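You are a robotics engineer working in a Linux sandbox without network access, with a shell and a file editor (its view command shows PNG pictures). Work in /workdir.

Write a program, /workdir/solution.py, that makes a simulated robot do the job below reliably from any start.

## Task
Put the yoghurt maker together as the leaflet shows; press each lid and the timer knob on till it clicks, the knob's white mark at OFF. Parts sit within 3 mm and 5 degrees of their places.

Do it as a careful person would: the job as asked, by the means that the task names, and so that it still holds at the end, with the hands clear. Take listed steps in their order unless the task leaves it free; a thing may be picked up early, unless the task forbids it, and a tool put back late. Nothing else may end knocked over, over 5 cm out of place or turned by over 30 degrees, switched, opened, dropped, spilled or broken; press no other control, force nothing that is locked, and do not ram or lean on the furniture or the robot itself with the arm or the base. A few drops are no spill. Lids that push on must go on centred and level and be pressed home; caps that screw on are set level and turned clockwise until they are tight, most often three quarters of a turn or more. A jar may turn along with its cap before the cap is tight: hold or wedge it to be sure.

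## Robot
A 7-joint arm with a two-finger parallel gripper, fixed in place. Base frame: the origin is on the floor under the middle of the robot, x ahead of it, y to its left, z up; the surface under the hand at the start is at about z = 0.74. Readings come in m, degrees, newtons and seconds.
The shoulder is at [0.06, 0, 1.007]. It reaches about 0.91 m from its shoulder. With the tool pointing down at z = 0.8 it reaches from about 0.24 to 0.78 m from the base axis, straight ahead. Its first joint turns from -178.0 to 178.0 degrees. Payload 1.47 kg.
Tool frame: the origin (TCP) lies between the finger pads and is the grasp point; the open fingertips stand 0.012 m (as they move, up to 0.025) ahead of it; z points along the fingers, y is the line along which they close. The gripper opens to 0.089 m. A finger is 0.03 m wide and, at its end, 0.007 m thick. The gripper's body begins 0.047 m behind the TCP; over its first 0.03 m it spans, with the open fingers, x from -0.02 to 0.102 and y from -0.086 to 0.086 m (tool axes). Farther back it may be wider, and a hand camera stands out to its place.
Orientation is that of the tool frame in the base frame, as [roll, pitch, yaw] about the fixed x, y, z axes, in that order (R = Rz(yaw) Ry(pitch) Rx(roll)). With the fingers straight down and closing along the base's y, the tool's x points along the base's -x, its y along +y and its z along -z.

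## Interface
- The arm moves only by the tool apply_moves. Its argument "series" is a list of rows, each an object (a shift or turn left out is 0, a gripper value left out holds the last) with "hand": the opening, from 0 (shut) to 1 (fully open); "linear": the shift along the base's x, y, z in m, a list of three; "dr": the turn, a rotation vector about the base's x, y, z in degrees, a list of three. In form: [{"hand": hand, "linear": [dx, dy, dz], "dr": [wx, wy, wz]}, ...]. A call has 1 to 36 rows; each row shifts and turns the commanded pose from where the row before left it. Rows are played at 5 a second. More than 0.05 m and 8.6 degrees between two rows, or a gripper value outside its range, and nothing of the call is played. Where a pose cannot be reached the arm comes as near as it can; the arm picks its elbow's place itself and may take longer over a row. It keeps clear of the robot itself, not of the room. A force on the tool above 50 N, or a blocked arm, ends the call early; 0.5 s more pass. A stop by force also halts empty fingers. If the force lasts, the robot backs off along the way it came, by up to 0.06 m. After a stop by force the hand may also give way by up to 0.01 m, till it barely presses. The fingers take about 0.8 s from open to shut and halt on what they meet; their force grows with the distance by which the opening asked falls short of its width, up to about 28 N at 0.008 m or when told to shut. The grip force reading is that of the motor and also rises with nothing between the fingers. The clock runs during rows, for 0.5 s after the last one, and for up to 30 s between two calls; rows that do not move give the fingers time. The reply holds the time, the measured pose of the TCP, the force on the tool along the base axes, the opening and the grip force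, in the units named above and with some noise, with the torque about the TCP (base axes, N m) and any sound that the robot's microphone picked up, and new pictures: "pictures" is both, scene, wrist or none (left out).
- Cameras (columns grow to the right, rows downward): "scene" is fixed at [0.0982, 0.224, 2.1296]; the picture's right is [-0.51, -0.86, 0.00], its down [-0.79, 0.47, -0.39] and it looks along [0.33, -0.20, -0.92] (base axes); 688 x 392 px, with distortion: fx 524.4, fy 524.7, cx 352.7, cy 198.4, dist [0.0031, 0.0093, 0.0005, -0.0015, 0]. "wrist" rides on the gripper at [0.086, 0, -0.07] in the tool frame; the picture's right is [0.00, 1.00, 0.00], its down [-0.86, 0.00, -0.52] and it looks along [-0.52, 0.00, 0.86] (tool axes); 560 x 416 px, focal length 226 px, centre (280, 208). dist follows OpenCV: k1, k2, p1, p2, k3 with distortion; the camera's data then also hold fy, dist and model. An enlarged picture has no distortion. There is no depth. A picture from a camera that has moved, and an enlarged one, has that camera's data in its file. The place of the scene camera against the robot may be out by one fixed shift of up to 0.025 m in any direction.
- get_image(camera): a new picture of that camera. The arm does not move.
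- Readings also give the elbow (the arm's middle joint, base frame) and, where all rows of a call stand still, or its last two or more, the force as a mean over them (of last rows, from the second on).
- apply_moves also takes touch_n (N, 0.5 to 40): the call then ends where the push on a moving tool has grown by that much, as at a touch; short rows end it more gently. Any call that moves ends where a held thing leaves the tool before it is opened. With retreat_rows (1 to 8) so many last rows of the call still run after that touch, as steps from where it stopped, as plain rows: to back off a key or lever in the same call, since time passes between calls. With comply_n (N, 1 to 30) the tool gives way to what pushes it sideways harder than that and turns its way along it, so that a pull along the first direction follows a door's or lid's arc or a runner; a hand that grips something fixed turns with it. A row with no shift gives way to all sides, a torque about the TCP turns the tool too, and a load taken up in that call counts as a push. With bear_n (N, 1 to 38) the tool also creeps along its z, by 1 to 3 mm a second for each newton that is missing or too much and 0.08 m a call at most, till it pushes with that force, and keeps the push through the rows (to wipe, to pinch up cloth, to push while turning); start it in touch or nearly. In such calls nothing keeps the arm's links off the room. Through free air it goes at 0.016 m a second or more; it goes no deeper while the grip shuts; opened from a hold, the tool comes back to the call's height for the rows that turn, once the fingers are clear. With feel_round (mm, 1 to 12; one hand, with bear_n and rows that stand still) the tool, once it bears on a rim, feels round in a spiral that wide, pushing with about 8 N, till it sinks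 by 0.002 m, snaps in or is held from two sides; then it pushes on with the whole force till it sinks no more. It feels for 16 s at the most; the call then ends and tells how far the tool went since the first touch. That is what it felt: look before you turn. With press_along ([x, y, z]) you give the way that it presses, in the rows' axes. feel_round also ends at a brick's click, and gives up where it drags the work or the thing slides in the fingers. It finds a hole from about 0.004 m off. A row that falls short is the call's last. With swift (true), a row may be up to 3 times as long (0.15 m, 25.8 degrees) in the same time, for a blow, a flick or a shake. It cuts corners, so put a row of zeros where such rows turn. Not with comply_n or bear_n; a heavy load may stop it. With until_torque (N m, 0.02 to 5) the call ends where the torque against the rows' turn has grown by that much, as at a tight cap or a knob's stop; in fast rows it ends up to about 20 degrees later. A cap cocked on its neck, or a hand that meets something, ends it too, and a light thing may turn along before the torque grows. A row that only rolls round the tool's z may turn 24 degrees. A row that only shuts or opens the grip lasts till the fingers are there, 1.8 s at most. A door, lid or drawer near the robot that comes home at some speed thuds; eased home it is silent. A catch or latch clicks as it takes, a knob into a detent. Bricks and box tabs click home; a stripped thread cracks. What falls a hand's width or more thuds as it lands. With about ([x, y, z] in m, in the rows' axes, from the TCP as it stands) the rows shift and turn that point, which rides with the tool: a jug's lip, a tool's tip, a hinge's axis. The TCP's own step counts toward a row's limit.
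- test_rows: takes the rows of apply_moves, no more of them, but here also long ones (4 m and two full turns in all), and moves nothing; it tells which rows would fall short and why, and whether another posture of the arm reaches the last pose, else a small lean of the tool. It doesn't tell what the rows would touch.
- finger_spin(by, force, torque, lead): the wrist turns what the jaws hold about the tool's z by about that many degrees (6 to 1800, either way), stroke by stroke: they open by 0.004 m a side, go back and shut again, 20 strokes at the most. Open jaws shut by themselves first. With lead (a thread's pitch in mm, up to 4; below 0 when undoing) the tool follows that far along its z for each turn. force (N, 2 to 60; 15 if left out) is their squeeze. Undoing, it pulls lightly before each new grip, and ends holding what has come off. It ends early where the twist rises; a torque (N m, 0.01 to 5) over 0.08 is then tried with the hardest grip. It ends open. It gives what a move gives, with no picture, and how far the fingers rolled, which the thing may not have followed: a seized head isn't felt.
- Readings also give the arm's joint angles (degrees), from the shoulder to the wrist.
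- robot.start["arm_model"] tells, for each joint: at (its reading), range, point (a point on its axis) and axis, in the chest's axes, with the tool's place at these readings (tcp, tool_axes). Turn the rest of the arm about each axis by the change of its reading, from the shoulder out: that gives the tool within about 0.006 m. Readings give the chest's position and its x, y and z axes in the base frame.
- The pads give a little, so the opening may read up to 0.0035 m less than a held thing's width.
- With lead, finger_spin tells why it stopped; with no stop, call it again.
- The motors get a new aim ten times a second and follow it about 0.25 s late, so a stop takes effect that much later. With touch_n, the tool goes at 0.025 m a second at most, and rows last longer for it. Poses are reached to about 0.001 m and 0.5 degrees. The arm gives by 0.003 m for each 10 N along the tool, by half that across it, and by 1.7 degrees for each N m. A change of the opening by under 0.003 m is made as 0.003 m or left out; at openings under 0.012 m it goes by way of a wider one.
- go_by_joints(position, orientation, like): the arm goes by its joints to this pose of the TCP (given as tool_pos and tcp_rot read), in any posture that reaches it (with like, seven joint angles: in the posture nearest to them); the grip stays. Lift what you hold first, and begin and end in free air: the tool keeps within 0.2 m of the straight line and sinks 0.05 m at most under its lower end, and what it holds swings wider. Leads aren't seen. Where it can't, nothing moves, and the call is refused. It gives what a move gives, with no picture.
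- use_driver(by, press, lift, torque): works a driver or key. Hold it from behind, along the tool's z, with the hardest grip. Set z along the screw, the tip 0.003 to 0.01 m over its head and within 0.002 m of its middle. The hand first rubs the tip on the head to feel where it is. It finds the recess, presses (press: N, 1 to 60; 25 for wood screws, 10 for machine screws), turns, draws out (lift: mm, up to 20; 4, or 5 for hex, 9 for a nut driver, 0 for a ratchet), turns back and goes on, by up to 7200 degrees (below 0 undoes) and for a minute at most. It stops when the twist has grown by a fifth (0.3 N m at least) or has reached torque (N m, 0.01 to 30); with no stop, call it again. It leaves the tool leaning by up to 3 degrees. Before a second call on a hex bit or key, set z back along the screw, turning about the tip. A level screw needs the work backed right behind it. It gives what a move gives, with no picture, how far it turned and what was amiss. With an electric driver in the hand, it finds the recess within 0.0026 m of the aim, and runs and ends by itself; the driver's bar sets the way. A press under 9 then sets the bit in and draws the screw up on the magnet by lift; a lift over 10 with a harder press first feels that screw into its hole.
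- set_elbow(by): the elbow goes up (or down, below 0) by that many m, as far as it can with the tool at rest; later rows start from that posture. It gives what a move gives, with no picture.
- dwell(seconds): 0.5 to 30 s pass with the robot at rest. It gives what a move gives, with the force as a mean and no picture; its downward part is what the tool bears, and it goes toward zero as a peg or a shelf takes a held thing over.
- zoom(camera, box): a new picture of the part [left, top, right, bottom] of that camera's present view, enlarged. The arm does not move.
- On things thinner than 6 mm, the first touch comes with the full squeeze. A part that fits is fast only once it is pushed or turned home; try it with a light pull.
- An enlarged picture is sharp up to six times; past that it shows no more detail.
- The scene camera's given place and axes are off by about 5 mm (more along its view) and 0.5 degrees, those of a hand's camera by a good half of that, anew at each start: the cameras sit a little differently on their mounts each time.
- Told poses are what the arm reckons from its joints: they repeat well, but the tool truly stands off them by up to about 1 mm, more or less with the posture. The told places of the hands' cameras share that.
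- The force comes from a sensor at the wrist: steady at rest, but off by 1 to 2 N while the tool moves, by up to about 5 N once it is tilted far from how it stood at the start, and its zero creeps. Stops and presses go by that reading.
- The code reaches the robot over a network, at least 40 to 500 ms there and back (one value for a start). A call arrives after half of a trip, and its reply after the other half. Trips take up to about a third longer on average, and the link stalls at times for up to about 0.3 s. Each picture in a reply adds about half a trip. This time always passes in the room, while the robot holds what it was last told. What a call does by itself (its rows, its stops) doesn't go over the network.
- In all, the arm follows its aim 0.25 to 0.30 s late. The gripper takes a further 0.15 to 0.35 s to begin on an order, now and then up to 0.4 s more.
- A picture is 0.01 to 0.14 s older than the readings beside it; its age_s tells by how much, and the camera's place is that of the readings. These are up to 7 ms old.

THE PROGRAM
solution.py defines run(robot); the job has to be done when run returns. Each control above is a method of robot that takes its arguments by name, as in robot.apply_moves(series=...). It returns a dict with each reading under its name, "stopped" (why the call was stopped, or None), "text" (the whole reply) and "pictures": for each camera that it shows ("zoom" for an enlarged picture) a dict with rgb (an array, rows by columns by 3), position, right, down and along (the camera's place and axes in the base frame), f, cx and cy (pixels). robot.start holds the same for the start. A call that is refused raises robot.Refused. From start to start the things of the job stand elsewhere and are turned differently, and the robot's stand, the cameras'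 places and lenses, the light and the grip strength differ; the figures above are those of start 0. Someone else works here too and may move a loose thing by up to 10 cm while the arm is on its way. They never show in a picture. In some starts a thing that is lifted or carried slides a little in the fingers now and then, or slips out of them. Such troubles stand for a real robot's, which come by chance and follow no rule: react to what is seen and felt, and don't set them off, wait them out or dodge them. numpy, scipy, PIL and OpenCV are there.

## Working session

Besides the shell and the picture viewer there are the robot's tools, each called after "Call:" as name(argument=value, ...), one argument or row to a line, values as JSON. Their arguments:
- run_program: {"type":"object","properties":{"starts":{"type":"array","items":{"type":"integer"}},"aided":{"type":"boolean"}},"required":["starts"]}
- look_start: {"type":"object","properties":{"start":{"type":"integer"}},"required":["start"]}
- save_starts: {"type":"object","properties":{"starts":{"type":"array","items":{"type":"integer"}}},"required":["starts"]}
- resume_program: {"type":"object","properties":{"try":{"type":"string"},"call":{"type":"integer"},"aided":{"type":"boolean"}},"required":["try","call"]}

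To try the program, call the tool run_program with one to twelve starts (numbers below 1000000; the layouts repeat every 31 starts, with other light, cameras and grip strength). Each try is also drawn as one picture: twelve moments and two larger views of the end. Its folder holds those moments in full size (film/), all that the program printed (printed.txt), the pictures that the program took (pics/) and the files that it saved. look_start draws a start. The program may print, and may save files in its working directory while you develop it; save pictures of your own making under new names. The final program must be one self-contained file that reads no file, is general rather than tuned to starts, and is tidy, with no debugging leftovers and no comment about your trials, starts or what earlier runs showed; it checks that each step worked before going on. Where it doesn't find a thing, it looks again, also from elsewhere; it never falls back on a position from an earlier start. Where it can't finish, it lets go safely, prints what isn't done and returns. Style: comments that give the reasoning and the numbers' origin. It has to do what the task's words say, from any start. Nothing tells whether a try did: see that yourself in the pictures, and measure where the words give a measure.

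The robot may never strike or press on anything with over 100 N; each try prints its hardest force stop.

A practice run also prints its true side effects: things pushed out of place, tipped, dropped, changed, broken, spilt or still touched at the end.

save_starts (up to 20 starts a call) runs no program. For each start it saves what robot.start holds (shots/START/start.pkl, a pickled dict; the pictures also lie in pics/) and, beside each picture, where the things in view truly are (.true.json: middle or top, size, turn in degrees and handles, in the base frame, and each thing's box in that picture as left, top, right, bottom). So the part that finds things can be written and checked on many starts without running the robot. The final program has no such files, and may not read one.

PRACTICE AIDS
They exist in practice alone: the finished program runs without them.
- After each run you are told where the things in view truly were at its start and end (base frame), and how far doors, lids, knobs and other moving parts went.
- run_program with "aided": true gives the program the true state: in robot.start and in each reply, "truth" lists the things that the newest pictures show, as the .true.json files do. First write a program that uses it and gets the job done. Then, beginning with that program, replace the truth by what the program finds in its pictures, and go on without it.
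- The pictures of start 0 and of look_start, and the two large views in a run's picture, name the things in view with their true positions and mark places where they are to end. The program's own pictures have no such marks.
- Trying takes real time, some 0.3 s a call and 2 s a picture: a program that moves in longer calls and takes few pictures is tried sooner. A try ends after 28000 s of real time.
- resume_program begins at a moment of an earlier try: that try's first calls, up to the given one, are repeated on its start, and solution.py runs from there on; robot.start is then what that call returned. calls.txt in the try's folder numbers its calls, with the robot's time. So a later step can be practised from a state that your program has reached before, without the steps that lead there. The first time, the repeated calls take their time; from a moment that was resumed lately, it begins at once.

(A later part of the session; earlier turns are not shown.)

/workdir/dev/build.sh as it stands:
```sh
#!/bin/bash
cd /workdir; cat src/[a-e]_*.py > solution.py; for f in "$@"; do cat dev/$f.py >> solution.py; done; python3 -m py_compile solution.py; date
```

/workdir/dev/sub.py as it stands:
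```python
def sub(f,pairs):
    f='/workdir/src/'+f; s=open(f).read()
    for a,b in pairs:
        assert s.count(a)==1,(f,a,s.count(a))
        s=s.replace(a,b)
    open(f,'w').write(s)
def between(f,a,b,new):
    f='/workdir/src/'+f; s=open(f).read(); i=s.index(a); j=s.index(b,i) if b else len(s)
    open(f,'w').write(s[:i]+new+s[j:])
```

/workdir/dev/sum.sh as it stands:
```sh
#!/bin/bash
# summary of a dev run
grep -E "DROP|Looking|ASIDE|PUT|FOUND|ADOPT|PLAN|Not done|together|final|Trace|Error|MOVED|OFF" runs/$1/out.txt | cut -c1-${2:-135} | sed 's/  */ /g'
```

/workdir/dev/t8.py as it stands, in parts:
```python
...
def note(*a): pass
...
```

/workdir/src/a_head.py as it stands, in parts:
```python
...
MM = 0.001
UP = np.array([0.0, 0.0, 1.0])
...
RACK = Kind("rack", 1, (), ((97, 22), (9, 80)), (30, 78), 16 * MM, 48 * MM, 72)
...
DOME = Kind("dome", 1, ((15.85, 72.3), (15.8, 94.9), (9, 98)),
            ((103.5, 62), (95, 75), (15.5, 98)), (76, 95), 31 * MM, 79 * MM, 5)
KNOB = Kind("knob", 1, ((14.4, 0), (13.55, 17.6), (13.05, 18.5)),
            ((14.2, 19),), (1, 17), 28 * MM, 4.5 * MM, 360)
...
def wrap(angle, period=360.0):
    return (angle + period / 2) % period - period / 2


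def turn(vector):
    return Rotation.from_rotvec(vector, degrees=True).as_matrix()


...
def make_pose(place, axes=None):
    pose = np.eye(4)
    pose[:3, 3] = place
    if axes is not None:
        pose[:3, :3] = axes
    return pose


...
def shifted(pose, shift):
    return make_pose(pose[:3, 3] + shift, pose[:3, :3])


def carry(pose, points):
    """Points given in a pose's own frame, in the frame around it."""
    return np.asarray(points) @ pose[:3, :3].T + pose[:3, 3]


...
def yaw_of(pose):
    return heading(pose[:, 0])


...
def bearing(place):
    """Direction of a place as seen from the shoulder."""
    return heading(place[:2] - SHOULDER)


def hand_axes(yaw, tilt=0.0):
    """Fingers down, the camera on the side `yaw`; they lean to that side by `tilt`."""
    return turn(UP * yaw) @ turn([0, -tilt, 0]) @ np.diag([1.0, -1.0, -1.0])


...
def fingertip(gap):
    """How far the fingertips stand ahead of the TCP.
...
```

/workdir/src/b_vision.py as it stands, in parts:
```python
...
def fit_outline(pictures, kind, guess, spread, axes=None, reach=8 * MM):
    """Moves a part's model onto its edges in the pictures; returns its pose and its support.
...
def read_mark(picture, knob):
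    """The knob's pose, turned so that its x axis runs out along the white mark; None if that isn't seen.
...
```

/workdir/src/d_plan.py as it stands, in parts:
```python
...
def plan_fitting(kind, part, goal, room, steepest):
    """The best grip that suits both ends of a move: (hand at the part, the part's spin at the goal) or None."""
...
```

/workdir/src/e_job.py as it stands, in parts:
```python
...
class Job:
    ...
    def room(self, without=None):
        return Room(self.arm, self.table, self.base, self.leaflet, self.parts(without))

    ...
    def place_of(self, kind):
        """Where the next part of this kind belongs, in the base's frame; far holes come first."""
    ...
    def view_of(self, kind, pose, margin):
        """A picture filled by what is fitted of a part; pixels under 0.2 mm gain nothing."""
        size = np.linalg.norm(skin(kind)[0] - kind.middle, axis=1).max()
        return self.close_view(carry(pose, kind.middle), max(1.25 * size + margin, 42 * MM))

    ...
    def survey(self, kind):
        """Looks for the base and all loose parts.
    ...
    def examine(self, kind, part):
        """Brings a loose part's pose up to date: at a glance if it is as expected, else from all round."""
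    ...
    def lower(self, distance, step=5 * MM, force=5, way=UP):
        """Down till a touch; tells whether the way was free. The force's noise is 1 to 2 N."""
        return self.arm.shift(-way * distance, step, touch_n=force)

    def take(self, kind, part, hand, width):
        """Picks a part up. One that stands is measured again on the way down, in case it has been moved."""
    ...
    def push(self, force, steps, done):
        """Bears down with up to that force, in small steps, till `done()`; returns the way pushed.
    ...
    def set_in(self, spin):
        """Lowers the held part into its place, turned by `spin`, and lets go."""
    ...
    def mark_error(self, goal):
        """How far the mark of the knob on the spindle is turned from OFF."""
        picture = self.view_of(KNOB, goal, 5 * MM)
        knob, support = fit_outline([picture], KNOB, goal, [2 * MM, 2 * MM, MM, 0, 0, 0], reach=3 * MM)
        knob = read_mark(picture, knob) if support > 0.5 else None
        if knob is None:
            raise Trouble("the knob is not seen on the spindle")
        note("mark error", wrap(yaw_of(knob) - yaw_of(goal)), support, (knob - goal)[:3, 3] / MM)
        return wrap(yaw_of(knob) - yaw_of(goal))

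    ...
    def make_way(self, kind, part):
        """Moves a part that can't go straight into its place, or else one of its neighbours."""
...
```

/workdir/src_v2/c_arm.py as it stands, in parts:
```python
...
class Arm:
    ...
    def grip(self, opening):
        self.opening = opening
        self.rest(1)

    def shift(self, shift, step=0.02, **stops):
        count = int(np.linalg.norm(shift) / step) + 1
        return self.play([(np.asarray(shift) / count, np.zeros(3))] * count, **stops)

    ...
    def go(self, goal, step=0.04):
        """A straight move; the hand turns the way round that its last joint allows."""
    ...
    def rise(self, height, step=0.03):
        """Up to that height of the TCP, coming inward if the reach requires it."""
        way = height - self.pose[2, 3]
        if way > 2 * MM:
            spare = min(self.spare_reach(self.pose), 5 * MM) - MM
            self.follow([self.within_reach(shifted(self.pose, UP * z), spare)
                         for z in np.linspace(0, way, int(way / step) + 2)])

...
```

Call:
run_program(
  starts=[6,10,13],
  aided=true,
)

```text
start 6: the program ran to its end; ended at 212 s after 151 calls; force stops 0; side effects: none; picture: runs/016_start6/film.png
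truly, at the start (base frame, m): yoghurt maker base middle [0.599, 0.033, 0.773], turned -89.0 degrees; green jar rack middle [0.682, -0.249, 0.78], turned -83.0 degrees; glass yoghurt jar middle [0.5, -0.173, 0.775], turned 152.0 degrees; glass yoghurt jar middle [0.371, -0.188, 0.775], turned -42.0 degrees; glass yoghurt jar middle [0.486, -0.281, 0.775], turned -76.0 degrees; glass yoghurt jar middle [0.456, -0.399, 0.775], turned -21.0 degrees; glass yoghurt jar middle [0.76, -0.452, 0.775], turned -100.0 degrees; clear dome cover middle [0.703, 0.28, 0.789], turned -86.0 degrees; yellow jar lid middle [0.381, 0.168, 0.747], turned -8.0 degrees; yellow jar lid middle [0.487, 0.191, 0.747], turned 179.0 degrees; yellow jar lid middle [0.288, 0.255, 0.747], turned 119.0 degrees; yellow jar lid middle [0.452, 0.385, 0.747], turned 11.0 degrees; yellow jar lid middle [0.68, 0.449, 0.747], turned -2.0 degrees; black timer knob middle [0.383, 0.013, 0.749], turned 22.0 degrees
truly, at the end (base frame, m): yoghurt maker base middle [0.596, 0.033, 0.773], turned -89.0 degrees; green jar rack middle [0.682, -0.249, 0.78], turned -83.0 degrees; glass yoghurt jar middle [0.5, -0.173, 0.775], turned 152.0 degrees; glass yoghurt jar middle [0.371, -0.188, 0.775], turned -42.0 degrees; glass yoghurt jar middle [0.486, -0.281, 0.775], turned -76.0 degrees; glass yoghurt jar middle [0.456, -0.399, 0.775], turned -21.0 degrees; glass yoghurt jar middle [0.76, -0.452, 0.775], turned -100.0 degrees; clear dome cover middle [0.703, 0.28, 0.789], turned -86.0 degrees; yellow jar lid middle [0.381, 0.168, 0.747], turned -8.0 degrees; yellow jar lid middle [0.487, 0.191, 0.747], turned 179.0 degrees; yellow jar lid middle [0.288, 0.255, 0.747], turned 119.0 degrees; yellow jar lid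 middle [0.452, 0.385, 0.747], turned 11.0 degrees; yellow jar lid middle [0.68, 0.449, 0.747], turned -2.0 degrees; black timer knob middle [0.489, 0.033, 0.786], turned -90.0 degrees

start 10: the program ran to its end; ended at 229 s after 155 calls; force stops 0; side effects: none; picture: runs/016_start10/film.png
truly, at the start (base frame, m): yoghurt maker base middle [0.603, 0.07, 0.773], turned -90.0 degrees; green jar rack middle [0.688, -0.19, 0.78], turned -77.0 degrees; glass yoghurt jar middle [0.456, -0.107, 0.775], turned -6.0 degrees; glass yoghurt jar middle [0.352, -0.088, 0.775], turned -143.0 degrees; glass yoghurt jar middle [0.494, -0.205, 0.775], turned 24.0 degrees; glass yoghurt jar middle [0.448, -0.392, 0.775], turned 45.0 degrees; glass yoghurt jar middle [0.78, -0.373, 0.775], turned 32.0 degrees; clear dome cover middle [0.678, 0.319, 0.789], turned -88.0 degrees; yellow jar lid middle [0.411, 0.245, 0.747], turned 20.0 degrees; yellow jar lid middle [0.276, 0.256, 0.747], turned 36.0 degrees; yellow jar lid middle [0.419, 0.45, 0.747], turned 119.0 degrees; yellow jar lid middle [0.524, 0.488, 0.747], turned -112.0 degrees; yellow jar lid middle [0.635, 0.502, 0.747], turned -73.0 degrees; black timer knob middle [0.412, 0.026, 0.749], turned 126.0 degrees
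truly, at the end (base frame, m): yoghurt maker base middle [0.599, 0.069, 0.773], turned -90.0 degrees; green jar rack middle [0.688, -0.19, 0.78], turned -77.0 degrees; glass yoghurt jar middle [0.456, -0.107, 0.775], turned -6.0 degrees; glass yoghurt jar middle [0.352, -0.088, 0.775], turned -143.0 degrees; glass yoghurt jar middle [0.494, -0.205, 0.775], turned 24.0 degrees; glass yoghurt jar middle [0.448, -0.392, 0.775], turned 45.0 degrees; glass yoghurt jar middle [0.78, -0.373, 0.775], turned 32.0 degrees; clear dome cover middle [0.678, 0.319, 0.789], turned -88.0 degrees; yellow jar lid middle [0.411, 0.245, 0.747], turned 20.0 degrees; yellow jar lid middle [0.276, 0.256, 0.747], turned 36.0 degrees; yellow jar lid middle [0.419, 0.45, 0.747], turned 119.0 degrees; yellow jar lid middle [0.524, 0.488, 0.747], turned -112.0 degrees; yellow jar lid middle [0.635, 0.502, 0.747], turned -73.0 degrees; black timer knob middle [0.492, 0.069, 0.786], turned -90.0 degrees

start 13: the program ran to its end; ended at 188 s after 159 calls; force stops 0; side effects: none; picture: runs/016_start13/film.png
truly, at the start (base frame, m): yoghurt maker base middle [0.672, -0.042, 0.773], turned -91.0 degrees; green jar rack middle [0.758, -0.32, 0.78], turned -4.0 degrees; glass yoghurt jar middle [0.474, -0.092, 0.775], turned -53.0 degrees; glass yoghurt jar middle [0.564, -0.429, 0.775], turned -180.0 degrees; glass yoghurt jar middle [0.711, -0.499, 0.775], turned 161.0 degrees; glass yoghurt jar middle [0.379, -0.252, 0.775], turned 69.0 degrees; glass yoghurt jar middle [0.584, -0.343, 0.775], turned -150.0 degrees; clear dome cover middle [0.724, 0.222, 0.789], turned -89.0 degrees; yellow jar lid middle [0.478, 0.144, 0.747], turned -95.0 degrees; yellow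 jar lid middle [0.559, 0.234, 0.747], turned -101.0 degrees; yellow jar lid middle [0.331, 0.203, 0.747], turned 1.0 degrees; yellow jar lid middle [0.47, 0.377, 0.747], turned 179.0 degrees; yellow jar lid middle [0.691, 0.444, 0.747], turned 177.0 degrees; black timer knob middle [0.56, -0.19, 0.749], turned -131.0 degrees
truly, at the end (base frame, m): yoghurt maker base middle [0.67, -0.041, 0.773], turned -91.0 degrees; green jar rack middle [0.758, -0.32, 0.78], turned -4.0 degrees; glass yoghurt jar middle [0.474, -0.092, 0.775], turned -53.0 degrees; glass yoghurt jar middle [0.564, -0.429, 0.775], turned -180.0 degrees; glass yoghurt jar middle [0.711, -0.499, 0.775], turned 161.0 degrees; glass yoghurt jar middle [0.379, -0.252, 0.775], turned 69.0 degrees; glass yoghurt jar middle [0.584, -0.343, 0.775], turned -150.0 degrees; clear dome cover middle [0.724, 0.222, 0.789], turned -89.0 degrees; yellow jar lid middle [0.478, 0.144, 0.747], turned -95.0 degrees; yellow jar lid middle [0.559, 0.234, 0.747], turned -101.0 degrees; yellow jar lid middle [0.331, 0.203, 0.747], turned 1.0 degrees; yellow jar lid middle [0.47, 0.377, 0.747], turned 179.0 degrees; yellow jar lid middle [0.691, 0.444, 0.747], turned 177.0 degrees; black timer knob middle [0.563, -0.04, 0.786], turned -90.0 degrees
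```

```bash
cd /workdir && for s in 6 10 13; do echo == $s; grep -E "TRY|eased|touch|mark error|click|press" runs/016_start$s/out.txt | sed 's/  */ /g'| cut -c1-120; done;  grep -A12 -m3 "TRY" runs/016_start13/out.txt | grep push | head -24
```

```text
== 6
[42] TRY [-0.6 -0.04 0. ] [-0.26 0.15 0.18]
[47] TRY [ 0.86 -0.28 0. ] [ 0.81 -0.22 8.24]
[52] eased [-1.29 -0.12 -5.29] [-0.19 -0.32 2.94] [ 1.8 0.4 -0.9]
[58] TRY [0.74 0.94 0. ] [0.83 0.66 8.47]
[62] eased [-1.98 -0.75 -3.02] [-0.06 0.28 5.77] [ 2.5 -0.7 0.6]
[69] TRY [ 1.42 -0.48 0. ] [ 2.15 -0.46 9.35]
[76] eased [-1.74 0.03 -6.19] [ 0.35 -0.16 3.15] [0.5 0.7 0.1]
[82] TRY [-0.68 1.67 0. ] [0. 1. 8.59]
[85] eased [-0.39 -0.63 -3.8 ] [-0.03 0.13 5.19] [ 2.3 -0.3 0.5]
[92] TRY [-1.95 1.02 0. ] [-0.56 1.31 9.39]
[95] eased [ 0.3 -0.48 -4.82] [0.32 0.22 4.69] [ 3. -1.7 0.6]
[102] TRY [ 0.37 -0.71 0. ] [ 0.75 -0.5 7.83]
[104] eased [-0.57 -0.15 -2.87] [ 0.15 -0.5 5.03] [ 1.2 0.2 -0.2]
[111] TRY [-1.09 0.7 0. ] [0.11 0.23 7.68]
[113] eased [ 0.27 -0.57 -4. ] [0.02 0.34 4.68] [ 2.6 -1.2 0.4]
[128] touch [0. 0. 0.] [ 0.19 -0.14 -0.41] [ 0.3 -0.1 0.5]
[130] mark error 5.87 0.62 [-0.11 -0.1 -0.55]
[134] mark error -0.15 0.66 [ 0. -0.11 -0.25]
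[143] press [ 0.61 0.79 -1.45] [-2.6 -0.9 17. ] 1
[144] click True
[147] mark error -0.42 0.96 [-0.57 -0.14 -1.31]
== 10
[40] TRY [-0.6 -0.04 0. ] [-0.03 -0.45 -0.05]
[45] TRY [ 0.86 -0.28 0. ] [ 0.45 -0.7 8.23]
[48] eased [-1.44 -0.51 -3.05] [ 0.02 -0.92 5.03] [ 1.8 1.7 -0.9]
[55] TRY [0.74 0.94 0. ] [0.91 0.35 8.68]
[59] eased [-1.02 -1.08 -4.13] [-0.19 -0.45 5.18] [ 1.5 1. -0.7]
[66] TRY [ 1.42 -0.48 0. ] [ 1.5 -1.21 8.94]
[71] eased [-1.98 -0.33 -4.79] [ 0.08 -0.73 4.54] [1. 2.2 0.2]
[78] TRY [-0.68 1.67 0. ] [-0.39 1.44 9.89]
[82] eased [-0.57 -1.2 -4.73] [-0.24 -0.17 5.19] [ 1.9 -0.5 0.7]
[89] TRY [-1.95 1.02 0. ] [-0.95 -0.14 8.76]
[94] eased [-0.39 -1.41 -4.64] [-0.19 -0.43 5.07] [ 3.8 -0.2 1.4]
[101] TRY [ 0.37 -0.71 0. ] [ 0.53 -0.33 7.68]
[105] eased [-0.93 0.33 -5.2 ] [-0.17 -0.83 2.98] [0.6 1. 0. ]
[111] TRY [-1.09 0.7 0. ] [ 0.04 -0.03 8.02]
[113] eased [ 0.21 -0.09 -3.38] [ 0.34 -0.16 5.42] [ 2.3 -0.6 0.5]
[128] touch [0. 0. 0.] [ 0.57 -0.17 -0.16] [-0.3 0. 0.4]
[130] mark error 6.36 0.79 [ 0.3 -0.13 0.16]
[134] mark error 0.14 0.93 [ 0.38 -0.25 -0.04]
[147] press [ 0.01 0.03 -0.88] [-2.7 -0.4 29. ] 1
[148] click True
[151] mark error -0.5 0.97 [-0.55 0.1 -0.75]
== 13
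[41] TRY [-0.6 -0.04 0. ] [ 0.22 -0.71 0.4 ]
[46] TRY [ 0.86 -0.28 0. ] [ 1.62 -0.71 9.6 ]
[53] eased [-2.55 0.81 -5.69] [ 0.08 -0.01 3.7 ] [ 3.3 -1.8 -0.6]
[59] TRY [0.74 0.94 0. ] [0.82 0.39 9.4 ]
[63] eased [-1.98 0.03 -4.37] [-0.62 0.59 5.5 ] [ 2.5 -0.7 -0.2]
[70] TRY [ 1.42 -0.48 0. ] [ 2.22 -0.81 10.6 ]
[82] eased [-1.77 0.48 -5.6 ] [ 2.65 -0.91 10.5 ] [ 0.4 -1.5 8.6]
[88] TRY [-0.68 1.67 0. ] [0.02 0.69 8.4 ]
[90] eased [ 0.21 -0.27 -4. ] [-0.34 0.54 5.4 ] [ 0.7 -3.2 0.2]
[97] TRY [-1.95 1.02 0. ] [-0.48 0.9 3.8 ]
[102] TRY [ 0.37 -0.71 0. ] [ 0.72 -0.5 9.8 ]
[107] eased [-1.83 0.48 -5.06] [-0.72 0.4 4.4 ] [ 3.3 -0.6 -1. ]
[114] TRY [-1.09 0.7 0. ] [0.13 0.5 8.7 ]
[118] eased [-1.26 0. -4.76] [-0.52 0.1 4.2 ] [ 4. -0.8 -0.9]
[131] touch [0. 0. 0.] [ 0.54 -0.47 0.4 ] [ 1. -0.8 0.5]
[133] mark error 5.65 0.51 [ 0. -0.19 0.24]
[137] mark error 0.21 0.51 [-0.2 -0.13 0.09]
[151] press [-0.9 0.04 -1.07] [-0.6 -0.4 27.2] 1
[152] click True
[155] mark error 0.78 0.71 [ 0.24 0.31 -0.94]
[47]    push [ 0.  0. -2.] [565.1 -41.  820.4] [-1.5  0.2  3.7]
[48]    push [-0.45  0.06 -1.29] [564.6 -40.8 819.9] [-0.8 -0.1  3.9]
[49]    push [-0.24 -0.03 -1.23] [564.7 -40.8 819.7] [-3.4  0.4  7.3]
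[50]    push [-1.02  0.12 -0.21] [564.6 -40.9 819.7] [-0.4  1.1  6.3]
[51]    push [-0.12  0.33 -0.51] [564.6 -40.9 819.7] [-0.4  1.1  6.2]
[52]    push [-0.12  0.33 -0.54] [564.6 -40.8 819.7] [-2.   0.   8.3]
[53]    push [-0.6   0.    0.09] [563.4 -40.3 814.5] [ 2.3 -1.  -0.6]
[60]    push [ 0.  0. -2.] [564.3 -39.9 820.3] [-2.   0.1  4. ]
[61]    push [-0.6   0.03 -1.2 ] [564.3 -39.9 820.3] [-2.7  0.2  5.5]
[62]    push [-0.81  0.06 -0.75] [564.2 -39.9 820.3] [-1.9 -0.2  6.6]
[63]    push [-0.57 -0.06 -0.42] [562.7 -39.7 816.3] [1.1 0.2 0.3]
[71]    push [ 0.  0. -2.] [565.9 -41.2 821.4] [-1.2  0.2  3.5]
```

```bash
cd /workdir && python3 - <<'E'
exec(open('/workdir/dev/sub.py').read())
sub('e_job.py',[("        knob = read_mark(picture, knob) if support > 0.5 else None\n","        knob = read_mark(picture, knob)\n")])
E
dev/build.sh debug x_base
```

```text
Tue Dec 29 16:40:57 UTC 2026
```

Call:
run_program(
  starts=[11,12,14,15],
  aided=true,
)

```text
start 11: the program ran to its end; ended at 1137 s after 687 calls; force stops 0; side effects: none; picture: runs/017_start11/film.png
truly, at the start (base frame, m): yoghurt maker base middle [0.603, 0.02, 0.773], turned -90.0 degrees; green jar rack middle [0.67, -0.227, 0.78], turned -74.0 degrees; glass yoghurt jar middle [0.379, -0.079, 0.775], turned 151.0 degrees; glass yoghurt jar middle [0.495, -0.218, 0.775], turned -172.0 degrees; glass yoghurt jar middle [0.341, -0.208, 0.775], turned -29.0 degrees; glass yoghurt jar middle [0.45, -0.393, 0.775], turned 8.0 degrees; glass yoghurt jar middle [0.567, -0.427, 0.775], turned -31.0 degrees; clear dome cover middle [0.69, 0.264, 0.789], turned -90.0 degrees; yellow jar lid middle [0.521, 0.181, 0.747], turned 80.0 degrees; yellow jar lid middle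 [0.54, 0.272, 0.747], turned 4.0 degrees; yellow jar lid middle [0.393, 0.235, 0.747], turned 40.0 degrees; yellow jar lid middle [0.507, 0.39, 0.747], turned -116.0 degrees; yellow jar lid middle [0.662, 0.428, 0.747], turned 106.0 degrees; black timer knob middle [0.42, 0.058, 0.749], turned 105.0 degrees
truly, at the end (base frame, m): yoghurt maker base middle [0.603, 0.02, 0.773], turned -90.0 degrees; green jar rack middle [0.63, 0.02, 0.814], turned -18.0 degrees; glass yoghurt jar middle [0.68, -0.017, 0.809], turned 130.0 degrees; glass yoghurt jar middle [0.611, -0.04, 0.809], turned -87.0 degrees; glass yoghurt jar middle [0.681, 0.057, 0.809], turned 56.0 degrees; glass yoghurt jar middle [0.61, 0.08, 0.809], turned -6.0 degrees; glass yoghurt jar middle [0.566, 0.02, 0.809], turned 13.0 degrees; clear dome cover middle [0.631, 0.02, 0.847], turned -109.0 degrees; yellow jar lid middle [0.681, 0.057, 0.84], turned -35.0 degrees; yellow jar lid middle [0.611, -0.04, 0.84], turned -166.0 degrees; yellow jar lid middle [0.68, -0.017, 0.84], turned 0.0 degrees; yellow jar lid middle [0.61, 0.08, 0.84], turned -141.0 degrees; yellow jar lid middle [0.566, 0.02, 0.84], turned 71.0 degrees; black timer knob middle [0.495, 0.02, 0.786], turned -91.0 degrees

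start 12: the program ran to its end; ended at 1130 s after 758 calls; force stops 0; side effects: none; picture: runs/017_start12/film.png
truly, at the start (base frame, m): yoghurt maker base middle [0.614, 0.023, 0.773], turned -91.0 degrees; green jar rack middle [0.672, -0.228, 0.78], turned -81.0 degrees; glass yoghurt jar middle [0.307, -0.141, 0.775], turned 50.0 degrees; glass yoghurt jar middle [0.416, -0.216, 0.775], turned -74.0 degrees; glass yoghurt jar middle [0.505, -0.17, 0.775], turned -71.0 degrees; glass yoghurt jar middle [0.567, -0.39, 0.775], turned -81.0 degrees; glass yoghurt jar middle [0.782, -0.397, 0.775], turned 176.0 degrees; clear dome cover middle [0.674, 0.3, 0.789], turned -101.0 degrees; yellow jar lid middle [0.413, 0.155, 0.747], turned -150.0 degrees; yellow jar lid middle [0.488, 0.293, 0.747], turned 12.0 degrees; yellow jar lid middle [0.317, 0.332, 0.747], turned -90.0 degrees; yellow jar lid middle [0.457, 0.505, 0.747], turned -109.0 degrees; yellow jar lid middle [0.717, 0.526, 0.747], turned -77.0 degrees; black timer knob middle [0.437, -0.012, 0.749], turned 179.0 degrees
truly, at the end (base frame, m): yoghurt maker base middle [0.614, 0.023, 0.773], turned -91.0 degrees; green jar rack middle [0.643, 0.022, 0.814], turned -91.0 degrees; glass yoghurt jar middle [0.693, -0.016, 0.809], turned 44.0 degrees; glass yoghurt jar middle [0.694, 0.058, 0.809], turned 5.0 degrees; glass yoghurt jar middle [0.623, -0.038, 0.809], turned 8.0 degrees; glass yoghurt jar middle [0.624, 0.082, 0.809], turned -102.0 degrees; glass yoghurt jar middle [0.58, 0.023, 0.809], turned -158.0 degrees; clear dome cover middle [0.641, 0.023, 0.847], turned -126.0 degrees; yellow jar lid middle [0.693, -0.016, 0.84], turned -175.0 degrees; yellow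 jar lid middle [0.694, 0.058, 0.84], turned -58.0 degrees; yellow jar lid middle [0.58, 0.023, 0.84], turned -51.0 degrees; yellow jar lid middle [0.623, -0.038, 0.84], turned -176.0 degrees; yellow jar lid middle [0.624, 0.082, 0.84], turned -96.0 degrees; black timer knob middle [0.507, 0.024, 0.786], turned -92.0 degrees

start 14: the program ran to its end; ended at 1538 s after 1013 calls; force stops 0; side effects: none; picture: runs/017_start14/film.png
truly, at the start (base frame, m): yoghurt maker base middle [0.642, 0.022, 0.773], turned -89.0 degrees; green jar rack middle [0.69, -0.22, 0.78], turned -75.0 degrees; glass yoghurt jar middle [0.515, -0.232, 0.775], turned 113.0 degrees; glass yoghurt jar middle [0.415, -0.328, 0.775], turned 18.0 degrees; glass yoghurt jar middle [0.509, -0.148, 0.775], turned 76.0 degrees; glass yoghurt jar middle [0.605, -0.431, 0.775], turned 9.0 degrees; glass yoghurt jar middle [0.767, -0.446, 0.775], turned 69.0 degrees; clear dome cover middle [0.684, 0.255, 0.789], turned -90.0 degrees; yellow jar lid middle [0.423, 0.078, 0.747], turned -84.0 degrees; yellow jar lid middle [0.457, 0.216, 0.747], turned -34.0 degrees; yellow jar lid middle [0.367, 0.316, 0.747], turned -154.0 degrees; yellow jar lid middle [0.561, 0.421, 0.747], turned -126.0 degrees; yellow jar lid middle [0.761, 0.429, 0.747], turned -121.0 degrees; black timer knob middle [0.363, -0.081, 0.749], turned 98.0 degrees
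truly, at the end (base frame, m): yoghurt maker base middle [0.642, 0.022, 0.773], turned -89.0 degrees; green jar rack middle [0.67, 0.022, 0.814], turned -18.0 degrees; glass yoghurt jar middle [0.65, -0.038, 0.809], turned -162.0 degrees; glass yoghurt jar middle [0.72, 0.06, 0.809], turned 108.0 degrees; glass yoghurt jar middle [0.721, -0.015, 0.809], turned 91.0 degrees; glass yoghurt jar middle [0.65, 0.082, 0.809], turned -10.0 degrees; glass yoghurt jar middle [0.607, 0.022, 0.809], turned 96.0 degrees; clear dome cover middle [0.67, 0.022, 0.847], turned -110.0 degrees; yellow jar lid middle [0.65, -0.038, 0.84], turned -111.0 degrees; yellow jar lid middle [0.72, 0.06, 0.84], turned -22.0 degrees; yellow jar lid middle [0.721, -0.015, 0.84], turned 156.0 degrees; yellow jar lid middle [0.65, 0.082, 0.84], turned -152.0 degrees; yellow jar lid middle [0.607, 0.022, 0.84], turned 104.0 degrees; black timer knob middle [0.535, 0.021, 0.786], turned -90.0 degrees; leaflet middle [0.929, 0.02, 0.873], turned -90.0 degrees

start 15: the program ran to its end; ended at 1174 s after 704 calls; force stops 0; side effects: none; picture: runs/017_start15/film.png
truly, at the start (base frame, m): yoghurt maker base middle [0.603, 0.12, 0.773], turned -90.0 degrees; green jar rack middle [0.69, -0.12, 0.78], turned -75.0 degrees; glass yoghurt jar middle [0.289, -0.178, 0.775], turned -122.0 degrees; glass yoghurt jar middle [0.476, -0.049, 0.775], turned 173.0 degrees; glass yoghurt jar middle [0.504, -0.162, 0.775], turned -17.0 degrees; glass yoghurt jar middle [0.39, -0.279, 0.775], turned 159.0 degrees; glass yoghurt jar middle [0.652, -0.333, 0.775], turned -141.0 degrees; clear dome cover middle [0.696, 0.363, 0.789], turned -93.0 degrees; yellow jar lid middle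 [0.367, 0.366, 0.747], turned 110.0 degrees; yellow jar lid middle [0.529, 0.295, 0.747], turned -111.0 degrees; yellow jar lid middle [0.492, 0.442, 0.747], turned 130.0 degrees; yellow jar lid middle [0.507, 0.54, 0.747], turned 121.0 degrees; yellow jar lid middle [0.635, 0.551, 0.747], turned -174.0 degrees; black timer knob middle [0.346, 0.111, 0.749], turned 73.0 degrees
truly, at the end (base frame, m): yoghurt maker base middle [0.603, 0.12, 0.773], turned -90.0 degrees; green jar rack middle [0.631, 0.119, 0.814], turned -18.0 degrees; glass yoghurt jar middle [0.681, 0.083, 0.809], turned -116.0 degrees; glass yoghurt jar middle [0.681, 0.156, 0.809], turned -131.0 degrees; glass yoghurt jar middle [0.611, 0.179, 0.809], turned -57.0 degrees; glass yoghurt jar middle [0.612, 0.059, 0.809], turned -101.0 degrees; glass yoghurt jar middle [0.567, 0.119, 0.809], turned -110.0 degrees; clear dome cover middle [0.63, 0.121, 0.847], turned -112.0 degrees; yellow jar lid middle [0.681, 0.083, 0.84], turned 65.0 degrees; yellow jar lid middle [0.681, 0.156, 0.84], turned 159.0 degrees; yellow jar lid middle [0.612, 0.059, 0.84], turned 75.0 degrees; yellow jar lid middle [0.611, 0.179, 0.84], turned 91.0 degrees; yellow jar lid middle [0.567, 0.119, 0.84], turned -98.0 degrees; black timer knob middle [0.495, 0.12, 0.786], turned -85.0 degrees
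```

```bash
cd /workdir; for s in 11 12 14 15; do echo "== $s"; dev/sum.sh 017_start$s | grep -v -E "PLAN|TRUTH"; grep calibrate runs/017_start$s/out.txt | sed 's/  */ /g' | cut -c1-130; done
```

```text
== 11
[31] === DROP BASE MOVED rack [ 15.1 -81.32 0. ]
Looking again: the rack met something on its way down.
[38] PUT rack [0.34 0.52] 0.06 0.0 0.01
[178] === DROP BASE MOVED jar [-39.53 48.23 0. ]
Looking again: the base is not where it was seen.
[183] PUT jar [ 0.44 -0.13] 0.17 0.15 -0.01
[228] MOVED IN HAND [-0.33 -0.04 -0.42]
[245] === DROP BASE MOVED jar [-12.12 76.64 0. ]
Looking again: the base is not where it was seen.
[250] PUT jar [ 0.49 -0.38] 0.29 0.47 0.0
Looking again: the jar is not where it was seen.
[303] FOUND jar None
[536] === DROP BASE MOVED dome [-62.28 35.55 0. ]
Looking again: the base is not where it was seen.
[541] PUT dome [ 0.46 -0.36] 0.0 4.78 -0.01
[611] === DROP BASE MOVED knob [-61.5 -64.02 0. ]
Looking again: the dial is not where it was seen.
[616] PUT knob [ 0.49 -0.38] 0.11 0.3 -0.02
The yoghurt maker is put together.
[20] calibrate [629.43 19.51 740.4 ] 179.96 [-0.82 1.25 -3.32] [ 0.2 0.41 -0.18] 0.92 40
[66] calibrate [629.46 19.47 739.94] 180.0 [-0.58 1.56 -2.68] [ 0.24 0.35 -0.22] 0.93 41
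[211] calibrate [629.47 19.82 739.61] -180.0 [-1.04 1.57 -2.38] [ 0.27 0.46 -0.22] 0.91 42
[278] calibrate [629.46 19.76 739.9 ] -179.98 [-1.04 1.47 -2.74] [ 0.24 0.46 -0.23] 0.92 40
[569] calibrate [629.54 19.61 740.52] -179.95 [-0.63 1.52 -3.19] [ 0.26 0.38 -0.25] 0.71 42
[644] calibrate [629.48 19.74 739.47] -180.0 [-0.35 1.95 -2.24] [ 0.31 0.31 -0.18] 0.52 40
== 12
[32] === DROP BASE MOVED rack [-17.41 9.72 0. ]
[37] MOVED IN HAND [-4.89 0.24 -0.23]
Looking again: the base is not where it was seen.
[41] PUT rack [ 0.36 -0.46] 0.06 5.4 -0.02
[187] MOVED IN HAND [-0.18 -0.14 -0.67]
[196] ASIDE jar [ 0.78 -0.4 0.74] 0.0 tilt 32.0 twist -1.24 0.05
[205] PUT jar [ 0.49 -0.28] 0.08 31.98 0.0
Looking again: the jar is not where it was seen.
Looking again: the part slipped out of the fingers.
[327] === DROP BASE MOVED lid [ 1.82 32.66 0. ]
Looking again: the base is not where it was seen.
[332] PUT lid [ 0.46 -0.25] 0.35 0.24 0.02
[370] FOUND lid None
[447] ASIDE lid [0.72 0.53 0.74] 0.0 tilt 40.0 twist 1.28 0.06
[456] PUT lid [0.47 0.38] 0.11 39.89 0.06
[478] === DROP BASE MOVED lid [ 28.2 -14.13 0. ]
Looking again: the base is not where it was seen.
[483] PUT lid [0.44 0.27] 0.1 0.09 0.08
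[601] === DROP BASE MOVED dome [-11.97 -30.27 0. ]
Looking again: the base is not where it was seen.
[606] PUT dome [ 0.47 -0.38] 0.01 5.11 -0.0
Looking again: the part slipped out of the fingers.
[642] FOUND dome None
[684] === DROP BASE MOVED knob [-8.82 31.79 0. ]
Looking again: the dial is not where it was seen.
[689] PUT knob [ 0.44 -0.09] 0.02 0.05 0.04
[691] MOVED IN HAND [-0.18 0.02 3.25]
The yoghurt maker is put together.
[21] calibrate [642.73 22.53 740.28] 179.24 [-2.31 -1.57 0.69] [ 0.19 -0.14 -0.06] 0.96 43
[69] calibrate [642.66 22.64 739.7 ] 179.28 [-2.35 -1.58 1.24] [ 0.2 -0.13 -0.08] 0.96 43
[364] calibrate [642.76 22.53 740.24] 179.34 [-2.36 -2.41 0.81] [ 0.07 -0.12 -0.15] 0.88 52
[511] calibrate [642.65 22.66 739.67] 179.22 [-2.24 -1.42 1.4 ] [ 0.18 -0.18 -0.02] 0.8 42
[636] calibrate [642.6 22.66 740.28] 179.28 [-1.6 -1.76 0.92] [ 0.16 -0.29 -0.09] 0.74 52
[717] calibrate [642.65 22.52 739.7 ] 179.26 [-2.25 -1.44 1.15] [ 0.21 -0.16 -0.05] 0.51 40
== 14
[32] === DROP BASE MOVED rack [ 21.86 -29.61 0. ]
Looking again: the rack met something on its way down.
[39] PUT rack [0.34 0.52] 0.41 0.01 0.01
Looking again: the part slipped out of the fingers.
[96] FOUND rack None
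[185] === DROP BASE MOVED jar [ 8.28 15. 0. ]
Looking again: the base is not where it was seen.
[190] PUT jar [ 0.53 -0.21] 0.17 0.35 -0.0
[258] MOVED IN HAND [-0.1 -0.07 -0.6 ]
[267] ASIDE jar [ 0.77 -0.45 0.74] 0.0 tilt 36.0 twist 2.23 0.05
[276] PUT jar [ 0.53 -0.19] 0.07 36.41 -0.01
[296] === DROP BASE MOVED jar [-26.67 -32.52 0. ]
Looking again: the base is not where it was seen.
[301] PUT jar [ 0.49 -0.23] 0.07 0.35 -0.02
Looking again: the jar is not where it was seen.
[354] FOUND jar None
[397] === DROP BASE MOVED lid [ 2.75 -32.8 0. ]
Looking again: the base is not where it was seen.
[402] PUT lid [ 0.49 -0.21] 0.13 0.21 -0.03
[479] === DROP BASE MOVED lid [-21.43 20.87 0. ]
Looking again: the base is not where it was seen.
[484] PUT lid [0.44 0.27] 0.09 0.04 -0.0
[562] === DROP BASE MOVED lid [-66.19 39.76 0. ]
Looking again: the base is not where it was seen.
[567] PUT lid [ 0.51 -0.32] 0.35 0.44 -0.02
[643] === DROP BASE MOVED lid [13.9 72.71 0. ]
Looking again: the base is not where it was seen.
[648] PUT lid [0.49 0.4 ] 0.2 0.15 -0.01
[716] ASIDE lid [0.76 0.43 0.74] 0.0 tilt 32.0 twist 18.54 0.06
[725] PUT lid [0.44 0.36] 0.4 32.1 0.01
[745] === DROP BASE MOVED lid [-11.63 -19.6 0. ]
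Looking again: the base is not where it was seen.
[750] PUT lid [ 0.44 -0.23] 0.4 0.29 -0.01
[866] === DROP BASE MOVED knob [-64.88 -8.3 0. ]
Looking again: the dial is not where it was seen.
[871] PUT knob [ 0.47 -0.3 ] 0.2 0.25 -0.01
Looking again: the base was not found.
Looking again: the base was not found.
Looking again: the base was not found.
[983] MOVED IN HAND [-0.09 0.01 1.91]
The yoghurt maker is put together.
[21] calibrate [669.5 22.76 740.13] -179.48 [ 1.48 -0.65 -1.39] [-0.17 0.08 -0.2 ] 0.94 39
[67] calibrate [669.52 22.7 740.54] -179.46 [ 1.46 -0.77 -1.83] [-0.2 0.1 -0.2] 0.93 39
[218] calibrate [669.67 22.8 739.76] -179.49 [ 1.77 -0.66 -0.71] [-0.19 0.02 -0.18] 0.92 38
[329] calibrate [669.52 22.76 740.03] -179.49 [ 1.11 -0.51 -1.14] [-0.17 0.13 -0.18] 0.92 38
[430] calibrate [669.5 22.76 739.84] -179.41 [ 1.1 -0.84 -1.11] [-0.18 0.16 -0.23] 0.93 38
[512] calibrate [669.51 22.85 739.88] -179.42 [ 0.97 -0.62 -1.37] [-0.17 0.18 -0.21] 0.86 39
[595] calibrate [669.41 22.7 740.19] -179.54 [ 1.33 -0.63 -1.61] [-0.21 0.13 -0.12] 0.79 39
[676] calibrate [669.61 22.79 739.98] -179.48 [ 1.24 -0.75 -1.29] [-0.2 0.11 -0.18] 0.76 40
[778] calibrate [669.57 22.56 740.28] -179.57 [ 1.69 -0.66 -1.58] [-0.2 0.06 -0.12] 0.72 36
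[899] calibrate [669.45 22.81 740.04] -179.56 [ 1.86 -0.39 -1.22] [-0.16 0. -0.09] 0.49 36
[924] calibrate [669.56 22.81 739.72] -179.5 [ 2.36 -0.37 -0.76] [-0.14 -0.09 -0.19] 0.45 37
[949] calibrate [669.41 22.78 740.07] -179.58 [ 2.49 -0.2 -1.05] [-0.11 -0.11 -0.09] 0.43 39
[970] calibrate [669.52 22.77 739.47] -179.54 [ 0.77 -0.1 -1.04] [-0.12 0.2 -0.07] 0.51 36
== 15
[32] === DROP BASE MOVED rack [ -0.71 -23.65 0. ]
Looking again: the rack met something on its way down.
[39] PUT rack [0.34 0.54] 0.33 0.08 -0.04
[208] === DROP BASE MOVED jar [ 2.18 56.88 0. ]
Looking again: the base is not where it was seen.
[213] PUT jar [ 0.44 -0.13] 0.33 0.02 -0.02
[318] === DROP BASE MOVED lid [21.29 77.35 0. ]
Looking again: the base is not where it was seen.
[323] PUT lid [ 0.53 -0.11] 0.09 0.02 -0.01
[462] ASIDE lid [0.63 0.55 0.74] 0.0 tilt 28.0 twist -23.79 0.06
[471] PUT lid [ 0.49 -0.09] 0.3 28.12 0.03
Looking again: the lid is not where it was seen.
[552] === DROP BASE MOVED dome [-74.04 -41.1 0. ]
Looking again: the base is not where it was seen.
[558] PUT dome [0.46 0.42] 0.08 15.19 0.02
[628] === DROP BASE MOVED knob [-46.77 -74.21 0. ]
Looking again: the dial is not where it was seen.
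[633] PUT knob [ 0.51 -0.21] 0.02 0.06 -0.05
The yoghurt maker is put together.
[21] calibrate [629.71 119.59 740.09] -180.0 [ 2.62 0.1 -5.47] [0.12 0.17 0.03] 0.94 45
[67] calibrate [629.71 119.56 740.11] -179.96 [ 2.51 -0.01 -5.6 ] [ 0.13 0.18 -0.01] 0.93 47
[241] calibrate [629.71 119.51 740.24] -179.92 [ 2.61 -0.17 -5.71] [ 0.11 0.19 -0.04] 0.93 44
[351] calibrate [629.69 119.45 740.69] -179.97 [ 2.48 -0.46 -6.17] [ 0.05 0.19 -0. ] 0.88 46
[586] calibrate [629.8 119.62 739.48] -179.98 [ 3.09 0.36 -4.82] [0.17 0.07 0.02] 0.73 41
[661] calibrate [629.84 119.63 739.08] -179.94 [ 3.54 0.65 -4.17] [ 0.25 -0.05 0.02] 0.5 36
```

```bash
cd /workdir && tail -42 runs/017_start15/out.txt | grep -v "  push" | sed 's/  */ /g' | cut -c1-130; grep -h "mark error" runs/017_start1[124]/out.txt; tail -32 runs/017_start15/log.txt | cut -c1-200; tail -5 runs/017_start15/printed.txt | cut -c1-300
```

```text
[631] dial [-0. 0. -0.] 0.0 0
Looking again: the dial is not where it was seen.
[633] hold knob 0.21 [-0. 0.25 0. ] 1.0 28.4
[633] mark [ 0. 0. -0.06]
[633] truth [-0.28 0.26 -1.03] 0 0
[633] PUT knob [ 0.51 -0.21] 0.02 0.06 -0.05
[635] hold knob 0.07 [-0. 0.05 0. ] 1.0 28.4
[635] mark [-0. -0. 2.08]
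[635] truth [-0.37 -0.33 -0.46] 0 0
[639] put [ 0.39 1.35 -0.42] [0.2 0.4 0.6]
[661] calibrate [629.84 119.63 739.08] -179.94 [ 3.54 0.65 -4.17] [ 0.25 -0.05 0.02] 0.5 36
[661] survey ['knob']
[663] locate knob [ 0.15 -1.52 0. ] 0.94
[663] PLAN knob [ 0.51 -0.21] 0.0 0.0
[666] locate knob [0.08 0.06 0. ] 1.0
[670] locate knob [-0.11 -0.74 -0. ] 0.86
[670] held [0.62 0.62 0.47] 28.0
[672] hold knob 0.04 [-0. -0.04 0. ] 1.0 28.0
[672] mark [ 0. -0. -0.6]
[672] truth [-1.14 -1.12 -0.67] 0 0
[674] hold knob 0.21 [-0. -0.07 0. ] 1.0 28.0
[674] mark [-0. 0. 0.72]
[674] truth [-0.48 -0.25 -1.49] 0 0
[675] dial [ 0.03 0.31 -0.11] 0.02 6
[678] hold knob 0.18 [-0. 0.52 0. ] 0.97 28.0
[678] mark [ 0. -0. -0.03]
[678] truth [-0.53 -0. -0.69] 0 0
[679] dial [0.06 0.19 0.06] 0.02 3
[681] touch [0. 0. 0.] [0.13 0.54 8.13] [-0.1 0.2 0.2]
[683] eased [-0.03 -0.06 -4. ] [0.23 0.44 4.13] [0. 0.4 0.5]
[687] mark error 1.14 0.76 [ 0.31 0.04 -0.18]
[691] tips 0 [2.02 0.3 1.09]
[696] press [ 0.62 0.6 -0.31] [-2.9 0.2 17.3] 1
[700] mark error 4.62 0.97 [-0.05 -0.54 -0.9 ]
The yoghurt maker is put together.
[670] mark error -1.36 0.94 [-0.06  0.07 -0.  ]
[683] mark error -1.19 0.97 [-0.37  0.22 -0.84]
[740] mark error -1.22 0.79 [-0.01 -0.39  0.01]
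[754] mark error -1.36 0.94 [-0.25  0.2  -0.69]
[993] mark error -0.03 0.93 [ 0.16  0.09 -0.01]
[1009] mark error -0.48 0.98 [-0.56  0.04 -0.95]
673 apply {'n': 29, 'd': [-12.1, 329.7, 0.4], 'h': 18.0} t=1131.0 p=[0.4962, 0.1191, 0.9422] F=[0.1, -0.1, 0.4] gap=0.028 q=[1, -2, 14, 123, 0, 59, -155] 
674 zoom
675 zoom
676 apply {'n': 1, 'd': [-0.8, 0.5, 1.1], 'h': 18.0} t=1132.8 p=[0.4954, 0.1198, 0.9431] F=[0.1, 0.0, 0.4] gap=0.028 q=[1, -2, 14, 123, 0, 59, -155] 
677 apply {'touch_n': 5, 'n': 24, 'd': [0.0, 0.0, -116.5], 'h': 18.0} t=1138.4 p=[0.495, 0.1203, 0.8257] F=[-0.2, 0.4, 0.3] gap=0.028 q=[2, 9, 14, 131, -4, 40, -152] 
678 zoom
679 zoom
680 apply {'n': 1, 'd': [0.3, -0.1, 0.6], 'h': 18.0} t=1140.2 p=[0.4949, 0.1203, 0.8259] F=[0.0, 0.3, 0.3] gap=0.028 q=[2, 9, 14, 131, -4, 40, -153] 
681 apply {'touch_n': 4, 'n': 9, 'd': [0.0, 0.0, -16.2], 'h': 18.0} t=1142.7 p=[0.4954, 0.12, 0.8148] F=[-0.1, 0.2, 0.2] gap=0.028 q=[2, 11, 14, 132, -5, 38, -152] stopped in row 9: the force on the t
682 apply {'n': 2, 'd': [0.0, 0.0, -2.0], 'h': 18.0} t=1143.9 p=[0.4954, 0.1202, 0.813] F=[-0.2, 0.0, 0.2] gap=0.028 q=[2, 11, 14, 132, -5, 38, -152] 
683 apply {'n': 2, 'd': [-0.0, -0.1, -2.0], 'h': 18.0} t=1145.0 p=[0.4955, 0.1199, 0.8108] F=[0.0, 0.4, 0.5] gap=0.028 q=[2, 11, 14, 132, -5, 37, -152] 
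684 apply {'touch_n': 4, 'n': 1, 'd': [0.0, 0.0, -1.1], 'h': 18.0} t=1146.0 p=[0.4955, 0.1205, 0.8098] F=[-0.1, 0.3, 0.2] gap=0.028 q=[2, 12, 14, 132, -5, 37, -152] 
685 apply {'touch_n': 3, 'n': 12, 'd': [0.0, 0.0, -8.0], 'h': 18.0} t=1148.1 p=[0.4955, 0.1203, 0.8068] F=[0.0, 0.4, 0.5] gap=0.028 q=[2, 12, 14, 132, -5, 37, -152] stopped in row 7: the force on the 
686 apply {'n': 1, 'd': [0.0, 0.0, 0.0], 'h': 36.0} t=1149.4 p=[0.4955, 0.1203, 0.8068] F=[-0.1, 0.4, 0.3] gap=0.036 q=[2, 12, 14, 132, -5, 37, -152] mean force: [-0.11, 0.46, 0.35]
687 zoom
688 apply {'n': 3, 'd': [0.0, 0.0, 31.4], 'h': 36.0} t=1151.2 p=[0.4949, 0.12, 0.8385] F=[-0.3, 0.4, 0.2] gap=0.036 q=[1, 8, 14, 131, -3, 42, -153] 
689 apply {'n': 1, 'd': [0.0, 0.0, 0.0], 'h': 0.0} t=1152.8 p=[0.495, 0.1199, 0.8384] F=[0.3, 0.2, 0.4] gap=0.0 q=[1, 8, 14, 131, -3, 42, -153] mean force: [0.1, 0.22, 0.27]
690 apply {'n': 1, 'd': [-0.2, 0.1, -3.2], 'h': 0.0} t=1153.7 p=[0.4955, 0.1198, 0.8349] F=[-0.2, 0.4, 0.3] gap=0.0 q=[1, 8, 14, 131, -3, 41, -153] 
691 apply {'touch_n': 5, 'n': 11, 'd': [0.0, 0.0, -20.0], 'h': 0.0} t=1156.7 p=[0.4968, 0.1203, 0.8213] F=[-0.4, 0.4, 1.8] gap=0.0 q=[1, 10, 14, 131, -4, 39, -153] stopped in row 11: the force on the 
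692 apply {'n': 2, 'd': [0.0, 0.0, -2.0], 'h': 0.0} t=1157.8 p=[0.4952, 0.1206, 0.8214] F=[-0.7, 0.6, 4.8] gap=0.0 q=[1, 10, 14, 132, -4, 39, -153] 
693 apply {'n': 2, 'd': [-0.1, 0.1, -2.0], 'h': 0.0} t=1159.0 p=[0.4957, 0.1207, 0.8213] F=[-2.7, -0.1, 8.8] gap=0.0 q=[1, 10, 14, 132, -4, 39, -153] 
694 apply {'n': 2, 'd': [-0.7, -0.2, -2.0], 'h': 0.0} t=1160.2 p=[0.4956, 0.1207, 0.8212] F=[-3.5, 0.2, 12.3] gap=0.0 q=[1, 10, 14, 132, -4, 38, -153] 
695 apply {'n': 2, 'd': [-0.9, -0.1, -2.0], 'h': 0.0} t=1161.3 p=[0.4956, 0.1207, 0.8212] F=[-4.0, 0.7, 15.7] gap=0.0 q=[1, 10, 14, 132, -4, 38, -153] 
696 apply {'n': 2, 'd': [-1.1, 0.1, -2.0], 'h': 0.0} t=1162.5 p=[0.4954, 0.1206, 0.8199] F=[-2.9, 0.2, 17.3] gap=0.0 q=[1, 10, 14, 132, -4, 38, -153] heard: snap
697 apply {'n': 3, 'd': [2.8, 0.1, 10.0], 'h': 0.0} t=1163.9 p=[0.4956, 0.1195, 0.821] F=[-0.5, 0.5, 0.0] gap=0.0 q=[1, 10, 14, 132, -4, 39, -153] 
698 apply {'n': 7, 'd': [0.0, 0.0, 122.0], 'h': 0.0} t=1166.0 p=[0.4947, 0.1199, 0.9421] F=[0.2, 0.5, -0.1] gap=0.0 q=[1, -2, 15, 124, 0, 58, -156] 
699 apply {'n': 1, 'd': [0.0, 0.0, 0.0], 'h': 88.8} t=1168.0 p=[0.4951, 0.1199, 0.9428] F=[0.1, 0.5, 0.0] gap=0.0888 q=[1, -2, 15, 123, 0, 58, -156] mean force: [0.04, 0.49, 0.06]
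700 zoom
701 apply {'n': 2, 'd': [0.0, 0.0, 0.0], 'h': 88.8} t=1169.5 p=[0.4951, 0.1199, 0.9428] F=[0.1, 0.4, 0.2] gap=0.0888 q=[1, -2, 15, 123, 0, 58, -156] mean force: [0.05, 0.45, 0.02]
702 apply {'n': 2, 'd': [0.0, 0.0, 0.0], 'h': 88.8} t=1170.7 p=[0.4951, 0.1199, 0.9428] F=[0.1, 0.4, 0.0] gap=0.0888 q=[1, -2, 15, 123, 0, 58, -156] mean force: [0.07, 0.45, 0.01]
703 apply {'n': 2, 'd': [0.0, 0.0, 0.0], 'h': 88.8} t=1171.9 p=[0.4951, 0.1199, 0.9428] F=[0.0, 0.6, 0.0] gap=0.0888 q=[1, -2, 15, 123, 0, 58, -156] mean force: [0.06, 0.47, 0.0]
704 apply {'n': 4, 'd': [0.0, 0.0, 96.3], 'h': 88.8} t=1173.4 p=[0.4948, 0.1198, 1.0389] F=[0.0, -0.2, -0.2] gap=0.0888 q=[1, -6, 14, 111, 1, 74, -157] 
```

```bash
cd /workdir && cat > dev/x_knob.py <<'E'
# ---- dev only: how far ways of pressing turn the loose knob
def _run(robot):
    j=Job(robot); j.survey(RACK); j.fitted.append((DOME,j.place_of(DOME))); a=j.arm
    part=next(p for k,p in j.loose if k is KNOB); j.examine(KNOB,part)
    goal=j.base@j.place_of(KNOB); plan=plan_fitting(KNOB,part,goal,j.room(part),40)
    if not plan:
        j.make_way(KNOB,part); part=next(p for k,p in j.loose if k is KNOB); j.examine(KNOB,part); plan=plan_fitting(KNOB,part,goal,j.room(part),40)
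    j.take(KNOB,part,plan[0],KNOB.width); j.set_in(plan[1]); goal=j.base@j.place_of(KNOB)
    top=carry(goal,UP*KNOB.height); a.rise(top[2]+0.07); a.grip(0.0)
    def mark():
        p=j.view_of(KNOB,goal,5*MM); k,_=fit_outline([p],KNOB,goal,[2*MM,2*MM,MM,0,0,0],reach=3*MM); k=read_mark(p,k)
        return np.nan if k is None else wrap(yaw_of(k)-yaw_of(goal))
    for twist in (-150,-115,-85,85,115,150):
        out=[]
        for mode in 'ABCD':
            tilt=0 if mode in 'AB' else 8
            axes=hand_axes(bearing(top)+twist,tilt)
            corner=np.array([-13*MM*(tilt>0),0,fingertip(0)])
            if mode=='D': axes=axes@turn([-8,0,0]); corner[1]=-5*MM*np.sign(axes[2,1])
            hand=make_pose(top-axes@corner,axes)
            if mode=='A': a.go(shifted(a.pose,UP*0.03)); a.go(shifted(hand,UP*0.06))
            a.go(shifted(hand,UP*0.04)); m0=mark(); a.go(shifted(hand,UP*0.015))
            if mode=='A': j.lower(20*MM,2*MM)
            else: j.lower(12*MM,2*MM)
            p0=a.pose[:3,3]; z=a.force[2]; pushed=j.push(12,8,lambda: a.force[2]-z>10); p1=a.pose[:3,3]
            a.shift(-pushed,4*MM); a.go(shifted(hand,UP*0.04)); m1=mark()
            out.append(f'{mode} {m1-m0:5.1f} z{(p1-hand[:3,3])[2]/MM:4.1f}')
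        note('TWIST',twist,' | '.join(out),a.clicks)
    a.rise(1.0)
E
dev/build.sh debug x_knob
```

```text
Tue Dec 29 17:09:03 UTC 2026
```

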